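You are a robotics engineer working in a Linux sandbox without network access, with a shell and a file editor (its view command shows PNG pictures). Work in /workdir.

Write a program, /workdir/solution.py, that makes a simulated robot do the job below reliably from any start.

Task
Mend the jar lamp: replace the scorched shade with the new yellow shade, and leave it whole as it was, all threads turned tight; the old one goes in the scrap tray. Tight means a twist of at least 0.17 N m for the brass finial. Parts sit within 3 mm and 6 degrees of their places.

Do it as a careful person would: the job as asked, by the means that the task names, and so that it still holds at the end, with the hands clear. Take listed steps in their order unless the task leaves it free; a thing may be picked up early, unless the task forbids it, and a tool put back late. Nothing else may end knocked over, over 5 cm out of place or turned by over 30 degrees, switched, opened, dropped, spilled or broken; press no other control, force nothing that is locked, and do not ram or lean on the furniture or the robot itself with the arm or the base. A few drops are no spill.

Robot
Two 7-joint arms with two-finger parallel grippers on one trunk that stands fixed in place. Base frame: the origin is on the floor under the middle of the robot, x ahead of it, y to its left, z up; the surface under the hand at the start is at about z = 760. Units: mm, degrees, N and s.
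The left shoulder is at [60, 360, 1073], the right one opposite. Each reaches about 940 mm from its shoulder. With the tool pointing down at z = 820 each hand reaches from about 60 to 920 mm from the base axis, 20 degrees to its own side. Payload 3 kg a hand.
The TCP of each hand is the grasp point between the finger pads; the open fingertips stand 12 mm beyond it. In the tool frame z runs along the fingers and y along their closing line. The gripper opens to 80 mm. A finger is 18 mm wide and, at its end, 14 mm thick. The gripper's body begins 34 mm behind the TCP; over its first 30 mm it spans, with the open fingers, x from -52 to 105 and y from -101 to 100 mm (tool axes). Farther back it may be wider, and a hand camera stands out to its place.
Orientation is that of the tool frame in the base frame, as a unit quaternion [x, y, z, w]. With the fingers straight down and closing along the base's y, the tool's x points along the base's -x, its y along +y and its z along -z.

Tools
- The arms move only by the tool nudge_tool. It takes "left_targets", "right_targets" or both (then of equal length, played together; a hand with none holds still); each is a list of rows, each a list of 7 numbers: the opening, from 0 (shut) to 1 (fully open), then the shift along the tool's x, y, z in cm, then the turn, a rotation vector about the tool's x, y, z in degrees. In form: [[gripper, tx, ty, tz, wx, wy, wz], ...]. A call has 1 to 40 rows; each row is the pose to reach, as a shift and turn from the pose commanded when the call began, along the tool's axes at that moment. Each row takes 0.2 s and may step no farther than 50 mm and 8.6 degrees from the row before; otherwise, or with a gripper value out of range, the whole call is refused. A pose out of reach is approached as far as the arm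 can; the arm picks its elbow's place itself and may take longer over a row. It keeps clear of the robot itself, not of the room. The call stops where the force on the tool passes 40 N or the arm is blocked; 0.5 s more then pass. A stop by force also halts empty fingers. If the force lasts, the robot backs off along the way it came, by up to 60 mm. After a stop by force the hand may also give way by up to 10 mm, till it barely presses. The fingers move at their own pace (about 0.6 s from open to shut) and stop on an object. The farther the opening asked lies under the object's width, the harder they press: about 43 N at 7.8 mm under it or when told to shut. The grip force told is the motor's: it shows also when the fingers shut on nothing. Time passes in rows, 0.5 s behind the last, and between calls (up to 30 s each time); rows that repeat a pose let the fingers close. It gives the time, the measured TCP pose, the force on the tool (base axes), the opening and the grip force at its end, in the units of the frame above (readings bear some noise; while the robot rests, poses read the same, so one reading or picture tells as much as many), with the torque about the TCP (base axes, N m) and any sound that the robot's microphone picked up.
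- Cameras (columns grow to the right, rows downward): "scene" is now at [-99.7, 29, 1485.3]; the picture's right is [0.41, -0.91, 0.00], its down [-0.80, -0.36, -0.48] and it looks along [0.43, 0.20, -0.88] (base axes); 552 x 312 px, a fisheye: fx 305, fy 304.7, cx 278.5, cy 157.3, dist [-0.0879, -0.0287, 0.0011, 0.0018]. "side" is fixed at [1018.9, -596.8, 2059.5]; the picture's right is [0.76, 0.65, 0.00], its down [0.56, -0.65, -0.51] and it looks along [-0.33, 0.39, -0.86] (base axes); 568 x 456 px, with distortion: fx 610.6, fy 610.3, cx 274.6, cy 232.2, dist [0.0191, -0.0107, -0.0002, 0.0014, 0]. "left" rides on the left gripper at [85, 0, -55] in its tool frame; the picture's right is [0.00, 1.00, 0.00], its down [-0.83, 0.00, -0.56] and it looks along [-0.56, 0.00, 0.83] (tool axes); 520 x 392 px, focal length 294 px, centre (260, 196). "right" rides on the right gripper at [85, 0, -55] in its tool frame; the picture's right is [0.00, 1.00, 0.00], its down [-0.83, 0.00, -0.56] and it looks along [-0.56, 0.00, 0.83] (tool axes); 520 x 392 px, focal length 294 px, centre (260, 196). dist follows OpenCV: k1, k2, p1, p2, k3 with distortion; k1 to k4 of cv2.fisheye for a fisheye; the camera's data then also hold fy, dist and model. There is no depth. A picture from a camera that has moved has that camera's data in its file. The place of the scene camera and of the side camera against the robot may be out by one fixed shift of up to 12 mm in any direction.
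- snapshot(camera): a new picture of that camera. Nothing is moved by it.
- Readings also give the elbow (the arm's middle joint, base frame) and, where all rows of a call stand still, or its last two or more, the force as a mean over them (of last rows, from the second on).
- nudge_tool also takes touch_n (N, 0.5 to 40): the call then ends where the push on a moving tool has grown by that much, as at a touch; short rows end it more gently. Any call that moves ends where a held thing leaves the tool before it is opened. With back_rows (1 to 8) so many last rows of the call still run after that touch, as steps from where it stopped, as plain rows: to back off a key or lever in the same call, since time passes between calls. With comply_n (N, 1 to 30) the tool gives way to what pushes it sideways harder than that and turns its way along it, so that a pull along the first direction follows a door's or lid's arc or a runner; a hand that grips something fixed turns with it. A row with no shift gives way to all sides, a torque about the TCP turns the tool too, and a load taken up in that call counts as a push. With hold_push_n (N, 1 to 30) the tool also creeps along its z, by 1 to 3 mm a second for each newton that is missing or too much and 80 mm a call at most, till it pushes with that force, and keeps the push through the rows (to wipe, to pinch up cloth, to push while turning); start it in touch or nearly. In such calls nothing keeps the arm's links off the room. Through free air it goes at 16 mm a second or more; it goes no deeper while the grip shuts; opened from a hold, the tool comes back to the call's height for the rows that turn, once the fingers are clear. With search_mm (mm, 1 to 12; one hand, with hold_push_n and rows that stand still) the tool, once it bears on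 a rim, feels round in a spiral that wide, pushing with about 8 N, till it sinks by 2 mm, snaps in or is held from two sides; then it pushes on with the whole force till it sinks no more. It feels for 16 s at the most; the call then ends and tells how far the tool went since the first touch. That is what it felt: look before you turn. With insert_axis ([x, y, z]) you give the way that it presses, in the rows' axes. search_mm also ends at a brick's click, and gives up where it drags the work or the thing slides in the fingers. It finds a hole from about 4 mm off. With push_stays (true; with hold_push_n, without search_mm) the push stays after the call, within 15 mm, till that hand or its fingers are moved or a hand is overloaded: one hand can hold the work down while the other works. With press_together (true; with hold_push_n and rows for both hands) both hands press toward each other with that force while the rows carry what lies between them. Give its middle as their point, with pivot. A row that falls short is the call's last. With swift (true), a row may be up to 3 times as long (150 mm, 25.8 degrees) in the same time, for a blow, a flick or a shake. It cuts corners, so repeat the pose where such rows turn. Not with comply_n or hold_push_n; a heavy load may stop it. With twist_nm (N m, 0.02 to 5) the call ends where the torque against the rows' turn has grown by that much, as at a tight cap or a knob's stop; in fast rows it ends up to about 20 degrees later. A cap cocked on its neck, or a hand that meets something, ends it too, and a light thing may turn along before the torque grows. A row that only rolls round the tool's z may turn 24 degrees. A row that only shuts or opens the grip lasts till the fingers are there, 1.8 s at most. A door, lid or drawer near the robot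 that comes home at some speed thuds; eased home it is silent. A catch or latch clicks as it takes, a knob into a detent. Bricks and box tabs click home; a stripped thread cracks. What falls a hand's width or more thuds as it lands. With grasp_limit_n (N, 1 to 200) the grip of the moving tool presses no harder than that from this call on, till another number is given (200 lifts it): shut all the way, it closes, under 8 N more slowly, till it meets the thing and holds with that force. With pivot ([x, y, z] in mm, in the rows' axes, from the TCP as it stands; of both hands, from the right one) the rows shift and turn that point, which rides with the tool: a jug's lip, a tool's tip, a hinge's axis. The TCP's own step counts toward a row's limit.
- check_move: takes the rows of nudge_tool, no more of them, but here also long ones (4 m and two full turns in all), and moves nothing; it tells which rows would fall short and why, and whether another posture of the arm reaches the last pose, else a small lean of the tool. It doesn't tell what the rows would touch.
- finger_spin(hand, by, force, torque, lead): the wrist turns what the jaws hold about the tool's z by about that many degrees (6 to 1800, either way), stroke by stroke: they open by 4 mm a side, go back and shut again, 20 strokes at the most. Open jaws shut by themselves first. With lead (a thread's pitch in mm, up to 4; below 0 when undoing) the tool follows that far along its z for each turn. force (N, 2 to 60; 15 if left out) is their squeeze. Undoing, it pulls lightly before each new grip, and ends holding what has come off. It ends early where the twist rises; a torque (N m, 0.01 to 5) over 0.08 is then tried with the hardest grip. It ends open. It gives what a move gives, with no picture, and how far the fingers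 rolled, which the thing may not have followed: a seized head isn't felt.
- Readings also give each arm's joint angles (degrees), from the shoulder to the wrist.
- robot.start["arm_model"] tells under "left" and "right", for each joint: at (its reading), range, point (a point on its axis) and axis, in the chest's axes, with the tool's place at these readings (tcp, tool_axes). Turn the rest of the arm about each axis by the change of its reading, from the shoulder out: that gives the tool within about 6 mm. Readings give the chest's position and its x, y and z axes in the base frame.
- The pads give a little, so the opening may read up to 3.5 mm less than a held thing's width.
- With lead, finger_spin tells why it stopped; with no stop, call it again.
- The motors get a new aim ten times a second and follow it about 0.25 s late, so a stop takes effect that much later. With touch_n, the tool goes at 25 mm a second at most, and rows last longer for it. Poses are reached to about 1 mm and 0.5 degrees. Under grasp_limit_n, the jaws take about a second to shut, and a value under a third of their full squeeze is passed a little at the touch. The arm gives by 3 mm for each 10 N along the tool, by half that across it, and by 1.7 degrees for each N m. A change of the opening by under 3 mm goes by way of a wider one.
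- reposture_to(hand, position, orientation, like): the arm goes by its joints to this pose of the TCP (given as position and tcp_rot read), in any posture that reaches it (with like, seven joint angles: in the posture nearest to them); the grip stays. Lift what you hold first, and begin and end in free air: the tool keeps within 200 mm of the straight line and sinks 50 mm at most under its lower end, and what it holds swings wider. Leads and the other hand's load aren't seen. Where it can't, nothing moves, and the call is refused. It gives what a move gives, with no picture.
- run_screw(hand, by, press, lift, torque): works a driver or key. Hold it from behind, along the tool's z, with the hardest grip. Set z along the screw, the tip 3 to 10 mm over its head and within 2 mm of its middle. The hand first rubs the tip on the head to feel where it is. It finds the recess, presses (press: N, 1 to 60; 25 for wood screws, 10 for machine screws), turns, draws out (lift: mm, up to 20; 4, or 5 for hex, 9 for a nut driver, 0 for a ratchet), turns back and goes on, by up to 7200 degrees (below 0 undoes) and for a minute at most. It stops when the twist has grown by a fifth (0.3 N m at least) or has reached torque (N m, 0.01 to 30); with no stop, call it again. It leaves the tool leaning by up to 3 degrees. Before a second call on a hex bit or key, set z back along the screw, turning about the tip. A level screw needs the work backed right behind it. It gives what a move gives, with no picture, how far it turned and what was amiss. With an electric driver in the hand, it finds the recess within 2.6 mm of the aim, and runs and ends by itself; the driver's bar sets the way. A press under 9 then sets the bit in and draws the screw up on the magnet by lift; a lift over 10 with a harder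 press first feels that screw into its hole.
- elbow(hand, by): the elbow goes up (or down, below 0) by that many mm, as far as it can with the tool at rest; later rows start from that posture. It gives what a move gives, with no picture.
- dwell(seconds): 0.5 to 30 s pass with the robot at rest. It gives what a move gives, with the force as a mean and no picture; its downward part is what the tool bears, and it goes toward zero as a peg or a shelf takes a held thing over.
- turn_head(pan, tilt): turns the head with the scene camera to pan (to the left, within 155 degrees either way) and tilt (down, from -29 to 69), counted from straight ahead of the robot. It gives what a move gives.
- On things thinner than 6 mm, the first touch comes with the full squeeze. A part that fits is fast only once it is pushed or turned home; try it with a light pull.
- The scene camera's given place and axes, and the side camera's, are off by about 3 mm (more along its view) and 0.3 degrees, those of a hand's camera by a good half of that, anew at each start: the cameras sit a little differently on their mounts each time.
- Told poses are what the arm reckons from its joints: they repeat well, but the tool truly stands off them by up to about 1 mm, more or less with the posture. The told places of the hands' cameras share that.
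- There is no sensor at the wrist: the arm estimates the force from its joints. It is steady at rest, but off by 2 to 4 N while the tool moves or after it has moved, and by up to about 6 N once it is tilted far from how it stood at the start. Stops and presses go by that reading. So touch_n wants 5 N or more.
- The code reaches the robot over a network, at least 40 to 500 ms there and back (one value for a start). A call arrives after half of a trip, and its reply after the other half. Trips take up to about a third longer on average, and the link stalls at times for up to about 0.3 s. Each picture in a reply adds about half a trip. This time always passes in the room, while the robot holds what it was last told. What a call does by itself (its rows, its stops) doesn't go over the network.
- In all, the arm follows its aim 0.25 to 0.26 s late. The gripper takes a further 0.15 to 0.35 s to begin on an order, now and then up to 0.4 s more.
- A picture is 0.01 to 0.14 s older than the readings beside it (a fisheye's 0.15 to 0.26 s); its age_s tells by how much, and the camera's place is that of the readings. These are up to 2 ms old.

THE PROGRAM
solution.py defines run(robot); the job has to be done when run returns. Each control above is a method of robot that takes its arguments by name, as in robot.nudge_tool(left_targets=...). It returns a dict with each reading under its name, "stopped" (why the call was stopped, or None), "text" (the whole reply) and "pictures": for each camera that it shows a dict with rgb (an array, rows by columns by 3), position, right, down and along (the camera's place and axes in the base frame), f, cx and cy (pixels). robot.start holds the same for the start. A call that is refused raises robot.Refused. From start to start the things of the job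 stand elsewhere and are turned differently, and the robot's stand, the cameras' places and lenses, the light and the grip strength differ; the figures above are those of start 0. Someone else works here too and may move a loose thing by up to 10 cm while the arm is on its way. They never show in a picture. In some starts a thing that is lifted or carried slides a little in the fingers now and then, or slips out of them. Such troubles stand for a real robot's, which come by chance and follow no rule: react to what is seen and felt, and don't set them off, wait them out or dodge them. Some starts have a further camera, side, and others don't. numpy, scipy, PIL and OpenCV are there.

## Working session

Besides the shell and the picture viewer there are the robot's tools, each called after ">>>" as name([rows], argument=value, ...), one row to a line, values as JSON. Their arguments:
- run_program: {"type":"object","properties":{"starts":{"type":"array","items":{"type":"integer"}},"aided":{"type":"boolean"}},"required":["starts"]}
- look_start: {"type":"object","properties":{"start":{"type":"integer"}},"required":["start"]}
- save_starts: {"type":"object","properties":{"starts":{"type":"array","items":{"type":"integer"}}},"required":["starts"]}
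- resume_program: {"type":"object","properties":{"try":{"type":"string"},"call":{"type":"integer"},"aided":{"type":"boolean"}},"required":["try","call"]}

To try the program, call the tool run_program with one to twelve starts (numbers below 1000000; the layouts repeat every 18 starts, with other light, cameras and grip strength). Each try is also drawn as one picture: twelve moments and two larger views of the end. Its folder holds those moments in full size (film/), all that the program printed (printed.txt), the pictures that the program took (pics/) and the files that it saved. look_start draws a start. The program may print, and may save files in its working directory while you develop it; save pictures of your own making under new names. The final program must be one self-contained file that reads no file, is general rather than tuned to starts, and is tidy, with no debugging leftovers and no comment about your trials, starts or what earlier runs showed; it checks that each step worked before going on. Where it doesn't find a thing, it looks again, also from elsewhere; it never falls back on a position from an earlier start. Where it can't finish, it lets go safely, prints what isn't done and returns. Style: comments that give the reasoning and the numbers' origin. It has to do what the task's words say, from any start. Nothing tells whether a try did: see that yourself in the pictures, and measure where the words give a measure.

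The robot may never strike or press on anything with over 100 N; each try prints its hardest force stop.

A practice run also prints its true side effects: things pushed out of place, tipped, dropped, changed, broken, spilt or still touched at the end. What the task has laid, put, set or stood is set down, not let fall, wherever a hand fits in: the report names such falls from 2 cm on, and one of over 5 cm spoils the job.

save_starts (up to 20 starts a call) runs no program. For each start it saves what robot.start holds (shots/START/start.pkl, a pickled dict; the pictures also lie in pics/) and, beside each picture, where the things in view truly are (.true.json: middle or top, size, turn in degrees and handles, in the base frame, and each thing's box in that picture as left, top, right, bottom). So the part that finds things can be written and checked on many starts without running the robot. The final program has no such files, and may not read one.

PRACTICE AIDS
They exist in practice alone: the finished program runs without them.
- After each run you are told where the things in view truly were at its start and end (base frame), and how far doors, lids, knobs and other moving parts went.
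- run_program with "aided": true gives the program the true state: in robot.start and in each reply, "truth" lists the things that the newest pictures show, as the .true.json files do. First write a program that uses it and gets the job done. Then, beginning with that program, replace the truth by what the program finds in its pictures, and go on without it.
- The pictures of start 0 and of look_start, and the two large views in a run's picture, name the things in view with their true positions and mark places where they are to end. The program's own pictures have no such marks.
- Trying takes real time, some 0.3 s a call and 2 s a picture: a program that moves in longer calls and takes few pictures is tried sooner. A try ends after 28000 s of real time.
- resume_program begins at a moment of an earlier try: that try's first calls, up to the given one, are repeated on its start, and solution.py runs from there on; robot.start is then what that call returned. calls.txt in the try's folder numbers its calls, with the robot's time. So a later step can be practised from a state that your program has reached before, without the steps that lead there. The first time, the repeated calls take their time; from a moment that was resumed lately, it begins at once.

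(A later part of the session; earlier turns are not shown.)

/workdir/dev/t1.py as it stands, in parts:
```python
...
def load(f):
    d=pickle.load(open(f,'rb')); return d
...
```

View /workdir/v/a.png

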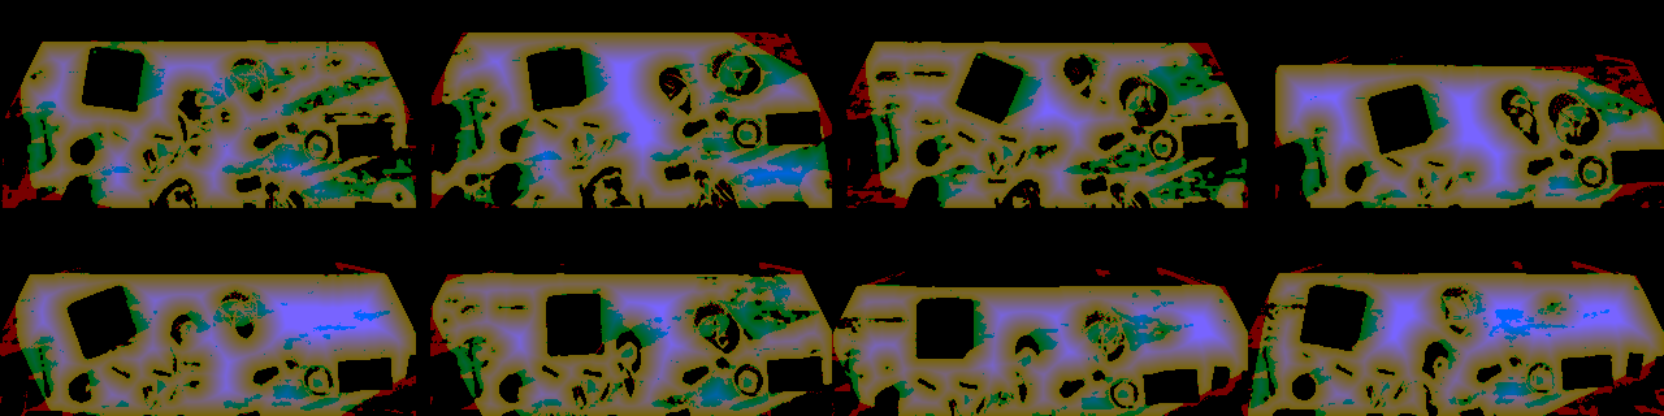

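```bash
cd /workdir && cat src/a_head.py
```

```text
"""Mend the jar lamp: finial off, scorched shade to the tray, yellow shade on, finial tight.

Everything is found with the two hand cameras by fitting the outlines of the parts to the edges
in a picture. Every step begins with empty hands and a look, and ends with a look that checks it,
so a step that meets trouble (a thing moved, slid or slipped) can simply be begun again.

Lengths are in mm, angles in degrees, forces in N and torques in N m, all in the base frame.
"""
from functools import partial
from itertools import chain, product
from typing import NamedTuple

import cv2
import numpy as np
from scipy.spatial.transform import Rotation

# ---- The parts. Sizes are measured from pictures; only the table's height is given by the task.
TABLE = 760.0
SHADE_RADIUS, SHADE_HEIGHT = 71.0, 90.0
RIM_WIRE = 1.7                      # radius of the bound wire that forms either rim
SPOKE_WIRE = 1.5                    # radius of the three spokes
SPOKE_ENDS = ((12.0, -8.4), (69.3, -2.9))   # (radius, height under the top) at hub and at rim
HUB_RADIUS, HUB_HOLE = 12.2, 3.5
HUB_TOP, HUB_BOTTOM = -8.6, -10.2   # under the shade's top
SADDLE_THICKNESS = 3.0              # the disc on the harp that the hub lies on; as wide as the hub
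STUD_RADIUS, STUD_HEIGHT = 3.2, 14.0
JAR_RADIUS, JAR_MIDDLE = 54.0, 40.0
HARP_RADIUS = 32.0
NECK_PROFILE = ((8.0, 0.0), (8.0, 15.4))    # the finial, as (radius, height over its base)
HEAD_PROFILE = ((12.25, 15.4), (12.25, 29.3), (7.0, 33.3), (1.0, 35.4))
HEAD_WIDTH = 24.0                   # across the twelve flats
THREAD_PITCH, THREAD_TURNS = 1.0, 6.0
TRAY_HALF, TRAY_WALL, TRAY_HEIGHT, TRAY_FLOOR = 100.0, 5.0, 40.0, 4.0

# Heights of a shade's top where it can stand, and of the saddle.
ON_TABLE = TABLE + SHADE_HEIGHT
IN_TRAY = ON_TABLE + TRAY_FLOOR
ON_LAMP = TABLE + 175.0
SADDLE = ON_LAMP + HUB_BOTTOM

UP = np.array([0.0, 0.0, 1.0])


class Setback(Exception):
    """Something went wrong that a fresh attempt at the step may mend."""


class GiveUp(Exception):
    """The job cannot go on."""


# ---- Geometry

def unit(v):
    return v / np.maximum(np.linalg.norm(v, axis=-1, keepdims=True), 1e-9)


def wrap(angle, period=360.0):
    return (angle + period / 2) % period - period / 2


def turn(vector):
    return Rotation.from_rotvec(vector, degrees=True).as_matrix()


def turn_vector(matrix):
    return Rotation.from_matrix(matrix).as_rotvec(degrees=True)


def about_z(angle):
    return turn(angle * UP)


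def heading(v):
    return float(np.degrees(np.arctan2(v[1], v[0])))


def apart(a, b):
    """Distance in plan."""
    return np.linalg.norm(np.asarray(a)[..., :2] - np.asarray(b)[..., :2], axis=-1)


def at_height(p, z):
    return np.array([p[0], p[1], z])


def square_grid(half, step, heights=(0.0,)):
    ticks = np.arange(-half, half + 1e-6, step)
    return np.stack(np.meshgrid(ticks, ticks, heights), -1).reshape(-1, 3)


class Pose(NamedTuple):
    """A frame: origin p, axes as the columns of R."""
    p: np.ndarray
    R: np.ndarray

    def __matmul__(self, other):
        return Pose(self.p + self.R @ other.p, self.R @ other.R)

    def inverse(self):
        return Pose(-self.R.T @ self.p, self.R.T)

    def place(self, points):
        return np.asarray(points) @ self.R.T + self.p

    def shifted(self, by):
        return Pose(self.p + by, self.R)

    @property
    def yaw(self):
        return heading(self.R[:, 0])

    @property
    def tilt(self):
        return float(np.degrees(np.arccos(np.clip(self.R[2, 2], -1, 1))))


def upright(p, yaw=0.0):
    return Pose(np.array(p, float), about_z(yaw))
```

```bash
cd /workdir && cat src/b_vision.py
```

```text
# ---- Outlines: what a part's edges are, seen from an eye given in the part's own frame.
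# Each gives points on the edges and the edges' directions there.

def circle(radius, z, count):
    angles = np.arange(count) * 2 * np.pi / count
    cos, sin = np.cos(angles), np.sin(angles)
    return np.c_[radius * cos, radius * sin, np.full(count, z)], np.c_[-sin, cos, 0 * cos]


def lathe(profile, lift=0.0):
    return np.vstack([circle(radius, z + lift, 36)[0] for radius, z in profile])


def joined(*outlines):
    return tuple(np.vstack(part) for part in zip(*outlines))


def only(outline, keep):
    return outline[0][keep], outline[1][keep]


def wire_edges(line, radius, eye):
    """Both edges of a round wire along the line."""
    points, tangents = line
    aside = unit(np.cross(tangents, points - eye)) * radius
    return joined((points + aside, tangents), (points - aside, tangents))


class Silhouette:
    """The common outline of some convex pieces. Edges of brass on brass are too faint to use."""

    def __init__(self, pieces, eye):
        self.eye = eye
        ahead = unit(pieces[0].mean(0) - eye)
        across = unit(np.cross(ahead, np.eye(3)[np.abs(ahead).argmin()]))
        self.axes = np.array([across, np.cross(ahead, across), ahead])
        self.loops = [piece[cv2.convexHull(self.flat(piece), returnPoints=False)[:, 0]]
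                      for piece in pieces]

    def flat(self, points):
        local = (points - self.eye) @ self.axes.T
        return (1000 * local[:, :2] / np.maximum(local[:, 2:], 1)).astype(np.float32)

    def covers(self, points, but=None):
        spots = self.flat(points)
        covered = np.zeros(len(points), bool)
        for loop in self.loops:
            if loop is not but:
                corners = self.flat(loop)
                sides, to = np.roll(corners, -1, 0) - corners, spots[:, None] - corners
                covered |= (sides[:, 0] * to[..., 1] > sides[:, 1] * to[..., 0]).all(1)
        return covered

    def edges(self, spacing):
        found = []
        for loop in self.loops:
            sides = np.roll(loop, -1, 0) - loop
            lengths = np.linalg.norm(np.cross(sides, self.axes[2]), axis=1)
            ends = np.cumsum(lengths)
            marks = np.arange(spacing / 2, ends[-1], spacing)
            i = np.searchsorted(ends, marks)
            points = loop[i] + sides[i] * (1 - (ends[i] - marks) / lengths[i])[:, None]
            found.append(only((points, unit(sides[i])), ~self.covers(points, but=loop)))
        return joined(*found)


FINIAL_PIECES = [lathe(HEAD_PROFILE), lathe(NECK_PROFILE)]
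LAMP_TOP_PIECES = [lathe([(HUB_RADIUS, 0), (HUB_RADIUS, -SADDLE_THICKNESS)]),
                   lathe([(STUD_RADIUS, 0), (STUD_RADIUS, STUD_HEIGHT - 1),
                          (STUD_RADIUS - 1, STUD_HEIGHT)])]
HUB_PIECE = lathe([(HUB_RADIUS, HUB_TOP), (HUB_RADIUS, HUB_BOTTOM)])
RIM_LINE = circle(SHADE_RADIUS - RIM_WIRE, -RIM_WIRE, 96)


def spoke_lines():
    hub, rim = (np.array([radius, 0, z]) for radius, z in SPOKE_ENDS)
    points = hub + np.linspace(0.08, 0.9, 20)[:, None] * (rim - hub)
    tangents = np.tile(unit(rim - hub), (len(points), 1))
    return joined(*[(points @ about_z(a).T, tangents @ about_z(a).T) for a in (0, 120, 240)])


SPOKE_LINES = spoke_lines()


def finial_outline(eye):
    """Frame: the middle of its base, z up its axis."""
    return Silhouette(FINIAL_PIECES, eye).edges(1.0)


def saddle_outline(eye):
    """Frame: the foot of the stud."""
    return Silhouette(LAMP_TOP_PIECES, eye).edges(1.0)


def shade_outline(eye, on_lamp=False, finial=False):
    """Frame: the middle of its top, z up, x along a spoke."""
    pieces = [HUB_PIECE]
    if on_lamp:
        pieces += [piece + HUB_BOTTOM * UP for piece in LAMP_TOP_PIECES]
    if finial:
        pieces += [piece + HUB_TOP * UP for piece in FINIAL_PIECES]
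    middle = Silhouette(pieces, eye)
    spokes = wire_edges(SPOKE_LINES, SPOKE_WIRE, eye)
    parts = [wire_edges(RIM_LINE, RIM_WIRE, eye), middle.edges(1.5),
             only(spokes, ~middle.covers(spokes[0]))]
    if not on_lamp:
        parts.append(circle(HUB_HOLE, HUB_TOP, 12))
    # The lower rim shows from inside, through the top, and from outside where it faces the eye.
    low = circle(SHADE_RADIUS - RIM_WIRE, RIM_WIRE - SHADE_HEIGHT, 72)
    points, tangents = wire_edges(low, RIM_WIRE, eye)
    inner = apart(points, 0 * UP) < SHADE_RADIUS - RIM_WIRE
    at_top = points + (eye - points) * points[:, 2:] / (points[:, 2:] - eye[2])
    through_top = (apart(at_top, 0 * UP) < SHADE_RADIUS - 7) & ~middle.covers(points)
    facing = ((eye - points)[:, :2] * points[:, :2]).sum(1) > 7 * SHADE_RADIUS
    parts.append(only((points, tangents), np.where(inner, through_top, facing)))
    return joined(*parts)


def tray_lines(half, count):
    """The straight stretches of a square, without the tray's round corners."""
    along = np.linspace(-0.8, 0.8, count) * TRAY_HALF
    points = np.c_[np.full(count, half), along, 0 * along]
    tangents = np.tile([0.0, 1.0, 0.0], (count, 1))
    return joined(*[(points @ about_z(a).T, tangents @ about_z(a).T) for a in range(0, 360, 90)])


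TRAY_PIECE = np.vstack([tray_lines(TRAY_HALF, 2)[0],
                        tray_lines(TRAY_HALF, 2)[0] - TRAY_HEIGHT * UP])


def tray_outline(eye):
    """Frame: the middle of its rim."""
    return joined(Silhouette([TRAY_PIECE], eye).edges(5.0), tray_lines(TRAY_HALF - TRAY_WALL, 20))


# ---- Pictures

class View:
    """One picture of a hand camera, with what is needed to hold outlines against it."""

    def __init__(self, picture, eye, in_the_way):
        self.eye = eye
        self.axes = np.array([picture['right'], picture['down'], picture['along']], float)
        self.focal = picture['f']
        self.centre = np.array([picture['cx'], picture['cy']]) - 0.5    # pixels count from 0
        # Logarithms make an edge as strong in shadow as in the sun; 12 levels tame the grain.
        rgb = cv2.GaussianBlur(np.asarray(picture['rgb'], np.float32), (0, 0), 0.6)
        red, green, blue = np.moveaxis(np.log(rgb + 12), 2, 0)
        self.light, self.yellow, self.red = (red + green + blue) / 3, green - blue, red - green
        self.colour = np.dstack([self.light, self.yellow, self.red])
        # Brass has a yellow of 0.7 to 1.3, wood of 0.2 to 0.5 with as much red, the floor no red.
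        self.brass = np.clip(np.minimum(self.yellow - 0.35, self.yellow - self.red - 0.1) / 0.3,
                             0, 1) * (self.red > -0.05)
        self.wood = (self.red > 0.14) & (self.red < 0.65) & (self.yellow < 0.7) & (self.light < 5.1)
        self.pale = (abs(self.yellow - 0.1) < 0.22) & (abs(self.red - 0.05) < 0.17) & (self.light > 3.9)
        self.grey = (abs(self.yellow - 0.05) < 0.15) & (abs(self.red) < 0.2) & (self.light > 3.7)
        self.blue = (self.red < -0.12) & (self.yellow < 0.05)
        self.dark = self.light < 3.9
        self.clear = np.zeros(self.light.shape, np.float32)
        self.clear[3:-3, 3:-3] = 1
        for piece in in_the_way:
            corners = np.clip(self.project(piece), -5000, 5000).round().astype(np.int32)
            cv2.fillConvexPoly(self.clear, cv2.convexHull(corners), 0)
        self._gradients = {}

    def project(self, points):
        local = (points - self.eye) @ self.axes.T
        return local[..., :2] / np.maximum(local[..., 2:], 1) * self.focal + self.centre

    def on_plane(self, pixels, z):
        rays = np.c_[(pixels - self.centre) / self.focal, np.ones(len(pixels))] @ self.axes
        return self.eye + rays * ((z - self.eye[2]) / np.minimum(rays[:, 2], -1e-3))[:, None]

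    def pixels_per_mm(self, point):
        return self.focal / max(np.linalg.norm(point - self.eye), 1)

    @staticmethod
    def sample(image, pixels):
        """Interpolated values of the image; zero outside it."""
        flat = pixels.reshape(-1, 2).astype(np.float32)
        rows = np.pad(flat, ((0, 1024 - len(flat) % 1024), (0, 0))).reshape(-1, 1024, 2)
        values = cv2.remap(image.astype(np.float32, copy=False), rows, None, cv2.INTER_LINEAR)
        return values.reshape(-1, *image.shape[2:])[:len(flat)].reshape(
            pixels.shape[:-1] + image.shape[2:])

    def sees(self, points):
        return self.sample(self.clear, self.project(points)) > 0.5

    def mean(self, image, points):
        """The image's mean over those of the points that are in sight."""
        seen = self.sees(points)
        return (self.sample(image, self.project(points)) * seen).sum(-1) / (seen.sum(-1) + 1e-6)

    def normals(self, points, tangents):
        pixels = self.project(points)
        along = unit(self.project(points + 0.1 * tangents) - pixels)
        return pixels, np.stack([-along[..., 1], along[..., 0]], -1)

    def edge_score(self, points, tangents, blur):
        """From 0 to 1: how well edges in the picture run along the outline (on the last axis)."""
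        if blur not in self._gradients:
            down, right = np.gradient(cv2.GaussianBlur(self.colour, (0, 0), blur), axis=(0, 1))
            products = [(a * b).sum(2) for a, b in ((right, right), (right, down), (down, down))]
            self._gradients[blur] = np.dstack(products + [self.clear]) * self.clear[..., None]
        pixels, normals = self.normals(points, tangents)
        xx, xy, yy, seen = np.moveaxis(self.sample(self._gradients[blur], pixels), -1, 0)
        nx, ny = normals[..., 0], normals[..., 1]
        across = np.maximum(xx * nx * nx + 2 * xy * nx * ny + yy * ny * ny, 0)
        # Grain and edges that merely cross the outline change along it as well, and so drop out.
        edge = np.maximum(np.sqrt(across) - 1.5 * np.sqrt(np.maximum(xx + yy - across, 0)), 0)
        edge *= np.hypot(1, blur)
        # An outline that is more than half out of sight can't earn the full score.
        return (edge / (edge + 0.04)).sum(-1) / np.maximum(seen.sum(-1), seen.shape[-1] / 2)

    def nearest_edges(self, pixels, normals, span):
        """How far along each normal the best edge within span pixels lies, and its weight."""
        steps = np.arange(-span - 1, span + 1.01, 0.5)
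        beside = np.array([-1.2, 0, 1.2])[:, None] * (normals[:, None, None, ::-1] * [1, -1])
        spots = pixels[:, None, None] + steps[:, None, None] * normals[:, None, None] + beside
        profile = self.sample(self.colour, spots).mean(2)
        slope = np.linalg.norm(profile[:, 2:] - profile[:, :-2], axis=2)
        before, here, after, steps = slope[:, :-2], slope[:, 1:-1], slope[:, 2:], steps[2:-2]
        merit = here * (here >= before) * (here > after) * np.exp(-0.5 * (steps / span / 0.6) ** 2)
        best = np.arange(len(pixels)), merit.argmax(1)
        a, b, c = before[best], here[best], after[best]
        offsets = steps[best[1]] + 0.25 * (a - c) / np.minimum(a - 2 * b + c, -1e-6)
        weights = b * b / (b * b + 0.05 ** 2) * (merit[best] > 0) * self.sample(self.clear, pixels)
        return np.where(weights > 0, offsets, 0), weights

    def outline(self, shape, pose):
        points, tangents = shape(pose.inverse().place(self.eye))
        return pose.place(points), tangents @ pose.R.T

    def score(self, shape, pose):
        return float(self.edge_score(*self.outline(shape, pose), 0.6))

    def slide(self, shape, pose, shifts, blur):
        """The pose, moved by the one of the shifts that lays the outline best on the edges."""
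        points, tangents = self.outline(shape, pose)
        scores = self.edge_score(points + shifts[:, None], tangents, blur)
        return pose.shifted(shifts[scores.argmax()])

    def fit(self, shape, pose, slack, spans=(3, 2, 2, 1.5, 1.5)):
        """Robust least squares onto the edges. slack: how far the pose may be off in x, y, z
        (mm) and about them (degrees)."""
        start, prior = pose, 1 / np.square(slack)
        for span in spans:
            points, tangents = self.outline(shape, pose)
            pixels, normals = self.normals(points, tangents)
            offsets, weights = self.nearest_edges(pixels, normals, span)
            motions = [*np.eye(3), *(np.radians(np.cross(a, points - pose.p)) for a in np.eye(3))]
            slopes = np.stack([((self.project(points + motion / 100) - pixels) * normals).sum(1)
                               for motion in motions], 1) * 100
            gone = np.r_[pose.p - start.p, turn_vector(pose.R @ start.R.T)]
            step = np.zeros(6)
            for _ in range(4):
                trust = weights / (1 + ((offsets - slopes @ step) / (0.35 * span)) ** 2)
                step = np.linalg.solve(slopes.T @ (slopes * trust[:, None]) + np.diag(prior),
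                                       slopes.T @ (trust * offsets) - prior * gone)
            pose = Pose(pose.p + step[:3], turn(step[3:]) @ pose.R)
        return pose

    def lattice(self, z, step):
        """The points of a level grid over the work area that are in sight."""
        points = square_grid(800, step, [z]) + [600, 0, 0]
        points = points[np.abs(points[:, 0] - 650) < 400]
        return points[self.sees(points)]


def peaks(points, scores, spacing, count):
    """Indices of the best scores whose points lie at least spacing apart."""
    scores, found = np.array(scores, float), []
    while len(found) < count and len(scores) and scores.max() > 0:
        found.append(scores.argmax())
        scores[np.linalg.norm(points - points[found[-1]], axis=1) < spacing] = 0
    return found


def lattice_scores(view, places, line, blur):
    """The edge score of an outline at each of the places, in batches that bound the memory."""
    batches = np.array_split(places, len(places) // 4000 + 1)
    return np.concatenate([view.edge_score(line[0] + batch[:, None], line[1], blur)
                           for batch in batches])


def blur_for(view, point):
    """A blur that lets an edge be 2.5 mm off at that point."""
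    return float(np.clip(np.round(2.5 * view.pixels_per_mm(point)), 1, 4))


# ---- Finding the parts. Each finder gives (evidence, pose) pairs. Real parts have an evidence of
# 0.6 and more, clutter and shadows one of 0.45 at the most.

SURE = 0.52
FREE = (9, 9, 9, 3, 3, 9)                   # slack of a fit in all six ways
LEVEL = (9, 9, 9, 0.01, 0.01, 9)            # ... of a thing that is known to stand level
RESTING = (9, 9, 0.05, 0.01, 0.01, 9)       # ... and whose height is known as well


def sure(found):
    return sorted((pair for pair in found if pair[0] > SURE), key=lambda pair: -pair[0])


def shade_evidence(view, shape, pose):
    # Rim and spokes must both be there: a bowl has no spokes, the harp has no rim.
    weaker = min(view.score(partial(wire_edges, line, wire), pose)
                 for line, wire in ((RIM_LINE, RIM_WIRE), (SPOKE_LINES, SPOKE_WIRE)))
    # The hub's colour counts little, as it glints white in the sun. The lining is always pale.
    hub = view.mean(view.brass, pose.place(circle(8, HUB_TOP, 12)[0]))
    wall = lathe([(SHADE_RADIUS - 3, z) for z in (-10, -25, -40)])
    eye = pose.inverse().place(view.eye)
    at_top = wall + (eye - wall) * wall[:, 2:] / (wall[:, 2:] - eye[2])
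    lining = view.mean(view.pale, pose.place(wall[apart(at_top, 0 * UP) < SHADE_RADIUS - 8]))
    return (view.score(shape, pose) + weaker) / 2 + 0.1 * hub - 0.5 * max(0.75 - lining, 0)


def rim_yellowness(view, pose):
    """Above 0 for the yellow shade's binding, below 0 for the old one's cream."""
    rim = pose.place(RIM_LINE[0])
    values = view.sample(view.yellow, view.project(rim[view.sees(rim)]))
    # From afar the thin rim is mixed with what lies beside it, and both look paler.
    between = np.interp(view.pixels_per_mm(pose.p), (0.6, 1.1, 1.8), (0.28, 0.33, 0.46))
    return float(np.percentile(values, 75)) - between if len(values) else 0.0


def settle_shade(view, guess, shape, slack=FREE):
    """The shade that lies within a few mm and degrees of the guess."""
    pose = view.slide(shape, guess, square_grid(4, 1, range(-8, 9, 2)), blur_for(view, guess.p) / 2)
    pose = view.fit(shape, view.fit(shape, pose, slack, (5, 4, 3)), slack)
    return shade_evidence(view, shape, pose), pose


def best_spoke_yaw(view, pose):
    turns = [Pose(pose.p, pose.R @ about_z(angle)) for angle in np.arange(0, 120, 2.0)]
    spokes = partial(wire_edges, SPOKE_LINES, SPOKE_WIRE)
    blur = blur_for(view, pose.p) / 2
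    return max(turns, key=lambda turned: view.edge_score(*view.outline(spokes, turned), blur)
               + view.mean(view.brass, turned.place(SPOKE_LINES[0])))


def find_shades(view, z, shape):
    """Upright shades whose top is about at that height: first the rim, then the spokes."""
    places = view.lattice(z, 4)
    rim = joined(circle(SHADE_RADIUS, -RIM_WIRE, 20), circle(SHADE_RADIUS - 2 * RIM_WIRE, 0, 21))
    middle = view.on_plane(view.centre[None], z)[0]
    found = []
    for i in peaks(places, lattice_scores(view, places, rim, blur_for(view, middle)), 12, 6):
        pose = view.fit(partial(wire_edges, RIM_LINE, RIM_WIRE), upright(places[i]), LEVEL,
                        (6, 4, 3))
        evidence, pose = settle_shade(view, best_spoke_yaw(view, pose), shape, LEVEL)
        # A circle of another size fits only at a wrong height; 8 mm are the camera's own error.
        found.append((evidence - 0.01 * max(abs(pose.p[2] - z) - 8, 0), pose))
    return found


def find_tray(view):
    """Squares of the tray's size that are grey in the corners, which a shade leaves free."""
    places = view.lattice(TABLE + TRAY_HEIGHT, 6)
    places = places[view.mean(view.grey, places[:, None] + circle(88, 0, 16)[0]) > 0.3]
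    squares = []
    for yaw in range(0, 90, 5):
        line = [part @ about_z(yaw).T for part in tray_lines(TRAY_HALF - TRAY_WALL / 2, 8)]
        scores = lattice_scores(view, places, line, 1.5)
        squares += [(scores[i], upright(places[i], yaw)) for i in peaks(places, scores, 20, 2)]
    found = []
    for _, pose in sorted(squares, key=lambda pair: -pair[0])[:8]:
        pose = view.slide(tray_outline, pose, square_grid(21, 3), 1.0)
        pose = view.fit(tray_outline, pose, (9, 9, 2, 0.01, 0.01, 9), (5, 4, 3, 2))
        inside = view.mean(view.grey, pose.place(tray_lines(TRAY_HALF - 14, 2)[0]))
        outside = view.mean(view.grey, pose.place(tray_lines(TRAY_HALF + 14, 5)[0]))
        whole = view.sees(pose.place(tray_lines(TRAY_HALF, 5)[0])).mean()
        found.append((view.score(tray_outline, pose) - 0.5 * max(0.7 - inside, 0)
                      - 0.5 * max(outside - 0.4, 0) - max(0.7 - whole, 0), pose))
    return found


def brass_spots(view, z, count):
    """Places at that height with the most brass around them, and less of it farther out."""
    places = view.lattice(z, 4)
    inner, outer = (view.mean(view.brass, places[:, None] + circle(radius, 0, 8)[0])
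                    for radius in (7, 26))
    return places[peaks(places, inner - outer - 0.15, 20, count)]


def settle_saddle(view, guess, within):
    """The lamp's bare top within so many mm of the guess."""
    pose = view.slide(saddle_outline, guess, square_grid(within, 1), blur_for(view, guess.p) / 2)
    pose = view.fit(saddle_outline, pose, RESTING)
    # The blue jar lies straight under it, and shows around the bulb.
    jar = at_height(pose.p, TABLE + JAR_MIDDLE + 25) + lathe([(30, 0), (42, -10)])
    return view.score(saddle_outline, pose) - max(0.25 - view.mean(view.blue, jar), 0), pose


def find_saddle(view):
    return [settle_saddle(view, upright(spot), 8) for spot in brass_spots(view, SADDLE, 6)]


def finial_evidence(view, pose):
    """It is brass within its outline, and what lies just outside is not."""
    middle = pose.place(20 * UP)
    points = view.outline(finial_outline, pose)[0]
    inside, outside = (view.mean(view.brass, middle + scale * (points - middle))
                       for scale in (0.65, 1.4))
    return view.score(finial_outline, pose) - 0.6 * max(0.6 - inside + outside, 0)


def settle_finial(view, guess, within, slack=RESTING):
    pose = view.slide(finial_outline, guess, square_grid(within, 1), blur_for(view, guess.p) / 2)
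    pose = view.fit(finial_outline, pose, slack)
    return finial_evidence(view, pose), pose


def find_finial(view, floor):
    """The finial on a floor of that height, standing or lying."""
    found = []
    for spot in brass_spots(view, floor + 18, 5):
        guesses = [upright(at_height(spot, floor))]
        for yaw in range(0, 360, 20):
            lying = Pose(at_height(spot, floor + HEAD_WIDTH / 2), about_z(yaw) @ turn([0, 90, 0]))
            guesses.append(Pose(lying.place(-20 * UP), lying.R))
        found += [settle_finial(view, guess, 10) for guess in guesses]
    return found


class TableMap:
    """Where bare table top has been seen, on a grid."""
    STEP = 5.0

    def __init__(self):
        xs, ys = np.arange(250, 1050, self.STEP), np.arange(-800, 800, self.STEP)
        self.cells = np.stack(np.meshgrid(xs, ys, [TABLE], indexing='ij'), -1)[:, :, 0]
        self.wood = np.zeros(self.cells.shape[:2], bool)
        self.shadow = self.wood.copy()

    def add(self, view):
        pixels, seen = view.project(self.cells), view.sees(self.cells)
        self.wood |= seen & (view.sample(view.wood, pixels) > 0.5)
        self.shadow |= seen & (view.sample(view.dark, pixels) > 0.5)

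    def room(self):
        """For each cell, the distance to the nearest thing or to the table's edge."""
        # The top is the hull of the broad wooden patches, without the legs that show below it.
        broad = cv2.morphologyEx(self.wood.astype(np.uint8), cv2.MORPH_OPEN, np.ones((11, 11)))
        top = np.zeros_like(broad)
        if broad.any():
            cv2.fillConvexPoly(top, cv2.convexHull(cv2.findNonZero(broad)), 1)
        free = cv2.medianBlur(top & (self.wood | self.shadow), 3)
        return cv2.distanceTransform(np.pad(free, 1), cv2.DIST_L2, 5)[1:-1, 1:-1] * self.STEP
```

```bash
cd /workdir && cat dev/xlib.py && cat dev/ld.py && ls dev runs
```

```text
import numpy as np, pickle, time
from scipy.spatial.transform import Rotation as Rot

def down(yaw=0.0, pitch=0.0):
    R0 = np.diag([-1.0, 1.0, -1.0])
    return Rot.from_euler('z', yaw, degrees=True).as_matrix() @ R0 @ Rot.from_euler('y', pitch, degrees=True).as_matrix()

class X:
    def __init__(s, robot):
        s.r = robot; s.last = robot.start; s.truth = {}; s.n = 0
        s.grip = {h: min(1.0, robot.start[h+'_gripper_width']/80) for h in ('left','right')}
        s.take(robot.start)
    def take(s, rep):
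        if 'left_position' in rep: s.last = rep
        t = rep.get('truth')
        if t:
            for th in (t['things'] if isinstance(t, dict) else t):
                if 'centre' in th or th['name'] not in s.truth: s.truth[th['name']] = th
        return rep
    def pose(s, h):
        return np.array(s.last[h+'_position'], float), Rot.from_quat(s.last[h+'_tcp_rot']).as_matrix()
    def rows(s, h, p, R, g, step=40, astep=8):
        p0, R0 = s.pose(h)
        d = R0.T @ (np.array(p, float) - p0)
        w = Rot.from_matrix(R0.T @ R).as_rotvec(degrees=True)
        n = int(max(1, np.ceil(np.linalg.norm(d)/step), np.ceil(np.linalg.norm(w)/astep)))
        n = min(n, 39)
        return [[g, *(d*k/n/10), *(w*k/n)] for k in list(range(1, n+1))+[n]]
    def move(s, h, p=None, R=None, g=None, step=40, **kw):
        p0, R0 = s.pose(h)
        if p is None: p = p0
        if R is None: R = R0
        if g is not None: s.grip[h] = g
        rows = [[float(v) for v in r] for r in s.rows(h, p, R, s.grip[h], step)]
        t0 = time.time()
        rep = s.take(s.r.nudge_tool(**{h+'_targets': rows}, **kw))
        p1, R1 = s.pose(h)
        print('move', h, np.round(p,1), 'err', np.round(p1-p,1), round(Rot.from_matrix(R1.T@R).magnitude()*57.3,2), 'F', rep[h+'_force'], 'T', rep[h+'_torque'], 'w', rep[h+'_gripper_width'], rep[h+'_grip_force'], 'stop', rep['stopped'], 't', rep['time'], list(rep.get('pictures',{})), 'j', rep[h+'_joint angles'])
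        return rep
    def snap(s, cam, tag=''):
        rep = s.take(s.r.snapshot(camera=cam))
        pic = rep['pictures'][cam]
        pickle.dump({'pic': pic, 'truth': dict(s.truth), 'rep': {k:v for k,v in s.last.items() if k!='pictures'}}, open(f'snap_{s.n:03d}_{cam}_{tag}.pkl','wb'))
        s.n += 1
        return pic
    def look(s, h, target, dist, yaw=0, pitch=0, tag=''):
        R = down(yaw, pitch)
        along = R @ np.array([-0.5615, 0, 0.8274])
        p = np.array(target) - along*dist - R @ np.array([85, 0, -55.0])
        s.move(h, p, R)
        return s.snap(h, tag)
    def tr(s, *names):
        print('   TRUTH', [(t['name'],t['centre'],t['yaw'],t['tilt']) for t in s.truth.values() if 'tilt' in t and any(n in t['name'] for n in names)])
    def yawto(s, h, p, yaw, cur):
        p0, _ = s.pose(h)
        n = int(np.ceil(abs(yaw-cur)/120)) or 1
        for k in range(1, n+1):
            s.move(h, p0+(np.array(p)-p0)*k/n, down(cur+(yaw-cur)*k/n))
import sys,glob,pickle,importlib,time
sys.path.insert(0,'/workdir/dev')
_ns={}
import os
for f in sorted(glob.glob('/workdir/src/[a-y]_*.py')): exec(compile(open(f).read(),f,'exec'),globals())
CAMT=np.array([[0,1,0],[-0.8274,0,-0.5615],[-0.5615,0,0.8274]])
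def fingers_(w):
    out=[]
    for s in (1,-1):
        for secs in ((((-10,10),(0,15),9),((-10,10),(0,15),-10)),(((-10,10),(4,15),-8),((-12,12),(14,30),-36))):
            out.append(np.array([[x,s*(w/2+y),z] for xs,ys,z in secs for x in xs for y in ys],float))
    return out
def old_view(f,off=(0,0,0)):
    d=pickle.load(open(f,'rb')); pic=d['pic']; h='left' if '_left_' in f else 'right'; rep=d['rep']
    tool=Pose(np.array(rep[h+'_position'],float),Rotation.from_quat(rep[h+'_tcp_rot']).as_matrix())
    v=View(pic,tool.place(np.array([85,0,-55.])+off),[tool.place(p) for p in fingers_(rep[h+'_gripper_width'])])
    v.rgb=pic['rgb']; v.tool=tool
    return v,d['truth']
def draw(view,items,sc=2,box=None):
    im=view.rgb[:,:,::-1].astype(np.float32)*(0.6+0.4*view.clear[...,None])
    im=cv2.resize(im.astype(np.uint8),None,fx=sc,fy=sc,interpolation=cv2.INTER_CUBIC)
    for shape,pose in items:
        for u in view.project(view.outline(shape,pose)[0]): cv2.circle(im,tuple(int(v) for v in np.round((u+0.5)*sc-0.5)),1,(255,0,255),-1)
    if box: im=im[box[1]*sc:box[3]*sc,box[0]*sc:box[2]*sc]
    return im
dev:
e1.py
e2.py
e3.py
e4.py
e5.py
e6.py
e7.py
e8.py
ld.py
mont.py
t1.py
t2.py
t3.py
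t4.py
t5.py
t6.py
vis0.py
xlib.py
zoom.py

runs:
002_start0
003_start0
004_start0
005_start0
006_start0
007_start0
008_start0
009_start0
010_start0
011_start0
012_start0
013_start0
014_start0
015_start1
015_start10
015_start12
015_start14
015_start2
015_start3
015_start4
015_start8
```

```bash
cd /workdir && for f in e5 e6 e7 e8; do echo "#### $f"; cat dev/$f.py; done; python3 - <<'E'
import pickle,json
d=pickle.load(open('shots/0/start.pkl','rb'))
print(json.dumps(d['arm_model']['right']))
print({k:v for k,v in d.items() if k not in('pictures','arm_model','text')})
E
ls shots/0 shots/0/pics; cat shots/0/pics/000_side.true.json | head -c 3000
```

```text
#### e5
def run(robot):
    x = X(robot); x.grip['left']=0.0; x.grip['right']=0.3
    p,R = x.pose('left')
    for dz in (10,20,35,50,70,100,140,195):
        rep = x.move('left', p+[0,0,dz], step=10); x.snap('left'); x.tr('yel')
        if rep['stopped']: break
    x.move('right', [500,-129,1000], down(), g=0.55)
    x.snap('right'); x.tr('fin')
    x.move('right', [500,-129,850]); x.snap('right'); x.tr('fin')
    x.move('right', [500,-129,815], step=10); x.snap('right'); x.tr('fin')
#### e6
def regrip(x,h,name,z):
    t=x.truth[name]; c=np.array(t['centre']); 
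    if t['tilt']>3: return False
    yaw=(t['yaw']+90+60)%120-60; a=np.radians(yaw); u=np.array([np.cos(a),np.sin(a),0])
    p=c+u*45+[0,0,40]
    x.move(h,p+[0,0,40],down(yaw),g=0.3); x.move(h,p,step=10); x.move(h,g=0.0,grasp_limit_n=30)
    return True
def run(robot):
    x = X(robot); x.grip['left']=0.0; x.grip['right']=0.3
    x.snap('right'); x.snap('left')
    for h,name in (('left','yellow shade'),('right','scorched shade')):
        if h=='right': regrip(x,h,name,0)
        p,R = x.pose(h)
        for k in range(16):
            rep = x.move(h, p+[0,0,120 if k%2==0 else 30], step=25)
            if rep['stopped'] or rep[h+'_gripper_width']<1:
                x.move(h,p+[0,0,120]); x.snap(h); x.tr(name)
                if not regrip(x,h,name,0): break
                p,R = x.pose(h)
            elif k%4==3: x.snap(h); x.tr(name)
#### e7
def run(robot):
    x = X(robot); x.grip['right']=0.475; x.grip['left']=0.3
    def turn(d, n=1, **kw):
        rows=[[x.grip['right'],0,0,0,0,0,d*(k+1)/n] for k in range(n)]
        rep=x.take(robot.nudge_tool(right_targets=rows, **kw))
        p,R=x.pose('right'); yaw=np.degrees(np.arctan2(-R[1,0],-R[0,0]))
        T={t['name'][:4]:t for t in x.truth.values() if t['name'] in ('brass finial','blue jar lamp','yellow shade')}
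        extra=[l for l in rep['text'].split('\n') if not l.startswith(('left','right','chest','head','time'))]
        print('turn',d,kw,'t',rep['time'],'yaw',round(yaw,1),'z',p[2],'Tz',rep['right_torque'][2],'F',rep['right_force'],rep['right_gripper_width'],'lamp',T['blue']['yaw'],T['blue']['tilt'],'rel',T['bras']['yaw']-T['blue']['yaw'],'shade',T['yell']['yaw']-T['blue']['yaw'],extra)
    x.snap('right')
    x.move('right', g=0.0, grasp_limit_n=200)
    turn(0,5,hold_push_n=20,push_stays=True)
    for k in range(14): turn(-5,2,hold_push_n=20,push_stays=True)
    for k in range(36): turn(5,2,hold_push_n=20,push_stays=True)
    x.snap('right')
#### e8
SH={'left':np.array([60,360,1073.]),'right':np.array([60,-360,1073.])}
MID={'left':-45,'right':45}
def reach(z): return 88+np.sqrt(712**2-(z+207-1073)**2)
def az(h,p): return np.degrees(np.arctan2(p[1]-SH[h][1],p[0]-SH[h][0]))
def clamp(h,p):
    p=np.array(p,float); d=p[:2]-SH[h][:2]; r=np.linalg.norm(d)
    p[:2]=SH[h][:2]+d*min(1,reach(p[2])/r); return p
def run(robot):
    x=X(robot); cur={'left':0,'right':0}
    print('cams',list(robot.start['pictures']))
    def go(h,p,yaw):
        x.yawto(h,clamp(h,p),yaw,cur[h]); cur[h]=yaw
    for h,s in (('left',1),('right',-1)): go(h,[450,210*s,1270],0)
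    x.snap('left','ov'); x.snap('right','ov')
    robot.turn_head(pan=0,tilt=45); x.snap('scene','ov')
    T=x.truth
    L=np.array(T['blue jar lamp']['centre']); 
    h=min(SH,key=lambda k:np.linalg.norm(L[:2]-SH[k][:2])-(60 if k=='right' else 0))
    o='left' if h=='right' else 'right'
    go(o,[420,400*np.sign(SH[o][1]),1200],0)
    a=az(h,L)+MID[h]
    go(h,[L[0]-20,L[1],1080],a-MID[h]); x.snap(h,'lampmid')
    L=np.array(T['blue jar lamp']['centre']); 
    for k in (-120,0,120):
        go(h,[L[0],L[1],990],a+k); x.snap(h,'lamp')
    go(h,[L[0],L[1],1100],a)
    if h=='left': go(h,[420,400,1200],0)
    C=np.array(T['scrap tray'].get('centre',T['scrap tray'].get('top')))
    go('right',[C[0]+60,C[1],1060],0); x.snap('right','tray')
    x.move('right',g=0.0); x.move('right',g=0.0); x.snap('right','shut')
    go('right',[420,-400,1200],0)
    Y=np.array(T['yellow shade']['centre']); h='left'; a=az(h,Y)+MID[h]
    go(h,[Y[0],Y[1],1080],a-MID[h]); x.snap(h,'yelmid')
    Y=np.array(T['yellow shade']['centre'])
    for k in (-120,0,120):
        go(h,[Y[0],Y[1],935],a+k); x.snap(h,'yel')
    x.tr('lamp','yellow','tray')
{"at": [5.48, -17.34, 7.05, 129.09, 2.27, 68.15, 11.38], "range": [[-164.0, 164.0], [-99.0, 99.0], [-164.0, 164.0], [6.0, 174.0], [-164.0, 164.0], [-33.0, 179.0], [-209.0, 119.0]], "point": [[60.0, -360.0, 0.0], [60.0, -360.0, 0.0], [-33.8, -369.0, 301.6], [43.1, -351.5, 326.0], [421.9, -272.0, 259.6], [421.9, -272.0, 259.6], [508.2, -254.6, 152.5]], "axis": [[0.0, 0.0, 1.0], [-0.0954, 0.9954, 0.0], [-0.2967, -0.0284, 0.9546], [-0.2113, 0.9767, -0.0366], [0.9099, 0.1829, -0.3723], [-0.197, 0.9804, 0.0002], [-0.0003, 0.0001, -1.0]], "slides": [false, false, false, false, false, false, false], "tcp": [508.2, -254.6, 52.5], "tool_axes": [[-1.0, 0.0003, 0.0003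], [0.0003, 1.0, 0.0001], [-0.0003, 0.0001, -1.0]]}
{'stopped': None, 'time': 0.0, 'left_position': [473.7, 239.5, 1150.3], 'left_tcp_rot': [0.0, 1.0, 0.0, 0.0], 'left_force': [0.0, 0.0, 0.0], 'left_torque': [0.0, 0.0, 0.0], 'left_gripper_width': 80.0, 'left_grip_force': 0.0, 'left_joint angles': [8.1, -23.2, 7.1, 130.8, 2.9, 72.3, 13.7], 'left_elbow': [10.0, 357.0, 1396.2], 'right_position': [508.1, -254.9, 1125.7], 'right_tcp_rot': [0.0, 1.0, 0.0, 0.0], 'right_force': [0.0, 0.0, 0.0], 'right_torque': [0.0, 0.0, 0.0], 'right_gripper_width': 80.0, 'right_grip_force': 0.0, 'right_joint angles': [5.5, -17.3, 7.0, 129.1, 2.3, 68.2, 11.4], 'right_elbow': [43.1, -350.9, 1399.0], 'chest position': [-0.0, -0.0, 1072.8], 'chest axes': [[1.0, 0.0, 0.0], [0.0, 1.0, 0.0], [0.0, 0.0, 1.0]], 'head pan, tilt': [24.3, 61.5]}
shots/0:
pics
start.pkl

shots/0/pics:
000_left.json
000_left.png
000_left.true.json
000_right.json
000_right.png
000_right.true.json
000_scene.json
000_scene.png
000_scene.true.json
000_side.json
000_side.png
000_side.true.json
{"time_s": 0.0, "things": [{"name": "blue jar lamp", "centre": [601.0, -41.0, 849.0], "size": [108.0, 108.0, 179.0], "yaw": -105.0, "tilt": 0, "foot_top_z": [760.0, 939.0], "box": [272, 219, 315, 273]}, {"name": "yellow shade", "centre": [648.0, 373.0, 805.0], "size": [142.0, 142.0, 90.0], "yaw": -134.0, "tilt": 0, "foot_top_z": [760.0, 850.0], "handles": [[680.0, 342.0, 845.0]], "box": [381, 120, 443, 185]}, {"name": "brass finial", "centre": [601.0, -41.0, 944.0], "size": [25.0, 25.0, 35.0], "yaw": -105.0, "tilt": 0, "foot_top_z": [927.0, 962.0], "box": [289, 209, 302, 224]}, {"name": "scorched shade", "centre": [601.0, -41.0, 890.0], "size": [142.0, 142.0, 90.0], "yaw": -105.0, "tilt": 0, "foot_top_z": [845.0, 935.0], "handles": [[645.0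, -53.0, 930.0]], "box": [263, 193, 328, 268]}, {"name": "scrap tray", "top": [611.0, -317.0, 764.0], "size": [190.0, 190.0], "yaw": -84.0}, {"name": "scrap tray", "centre": [611.0, -317.0, 780.0], "size": [200.0, 200.0, 40.0], "yaw": -84.0, "tilt": 0, "foot_top_z": [760.0, 800.0], "box": [152, 282, 277, 404]}]}
```

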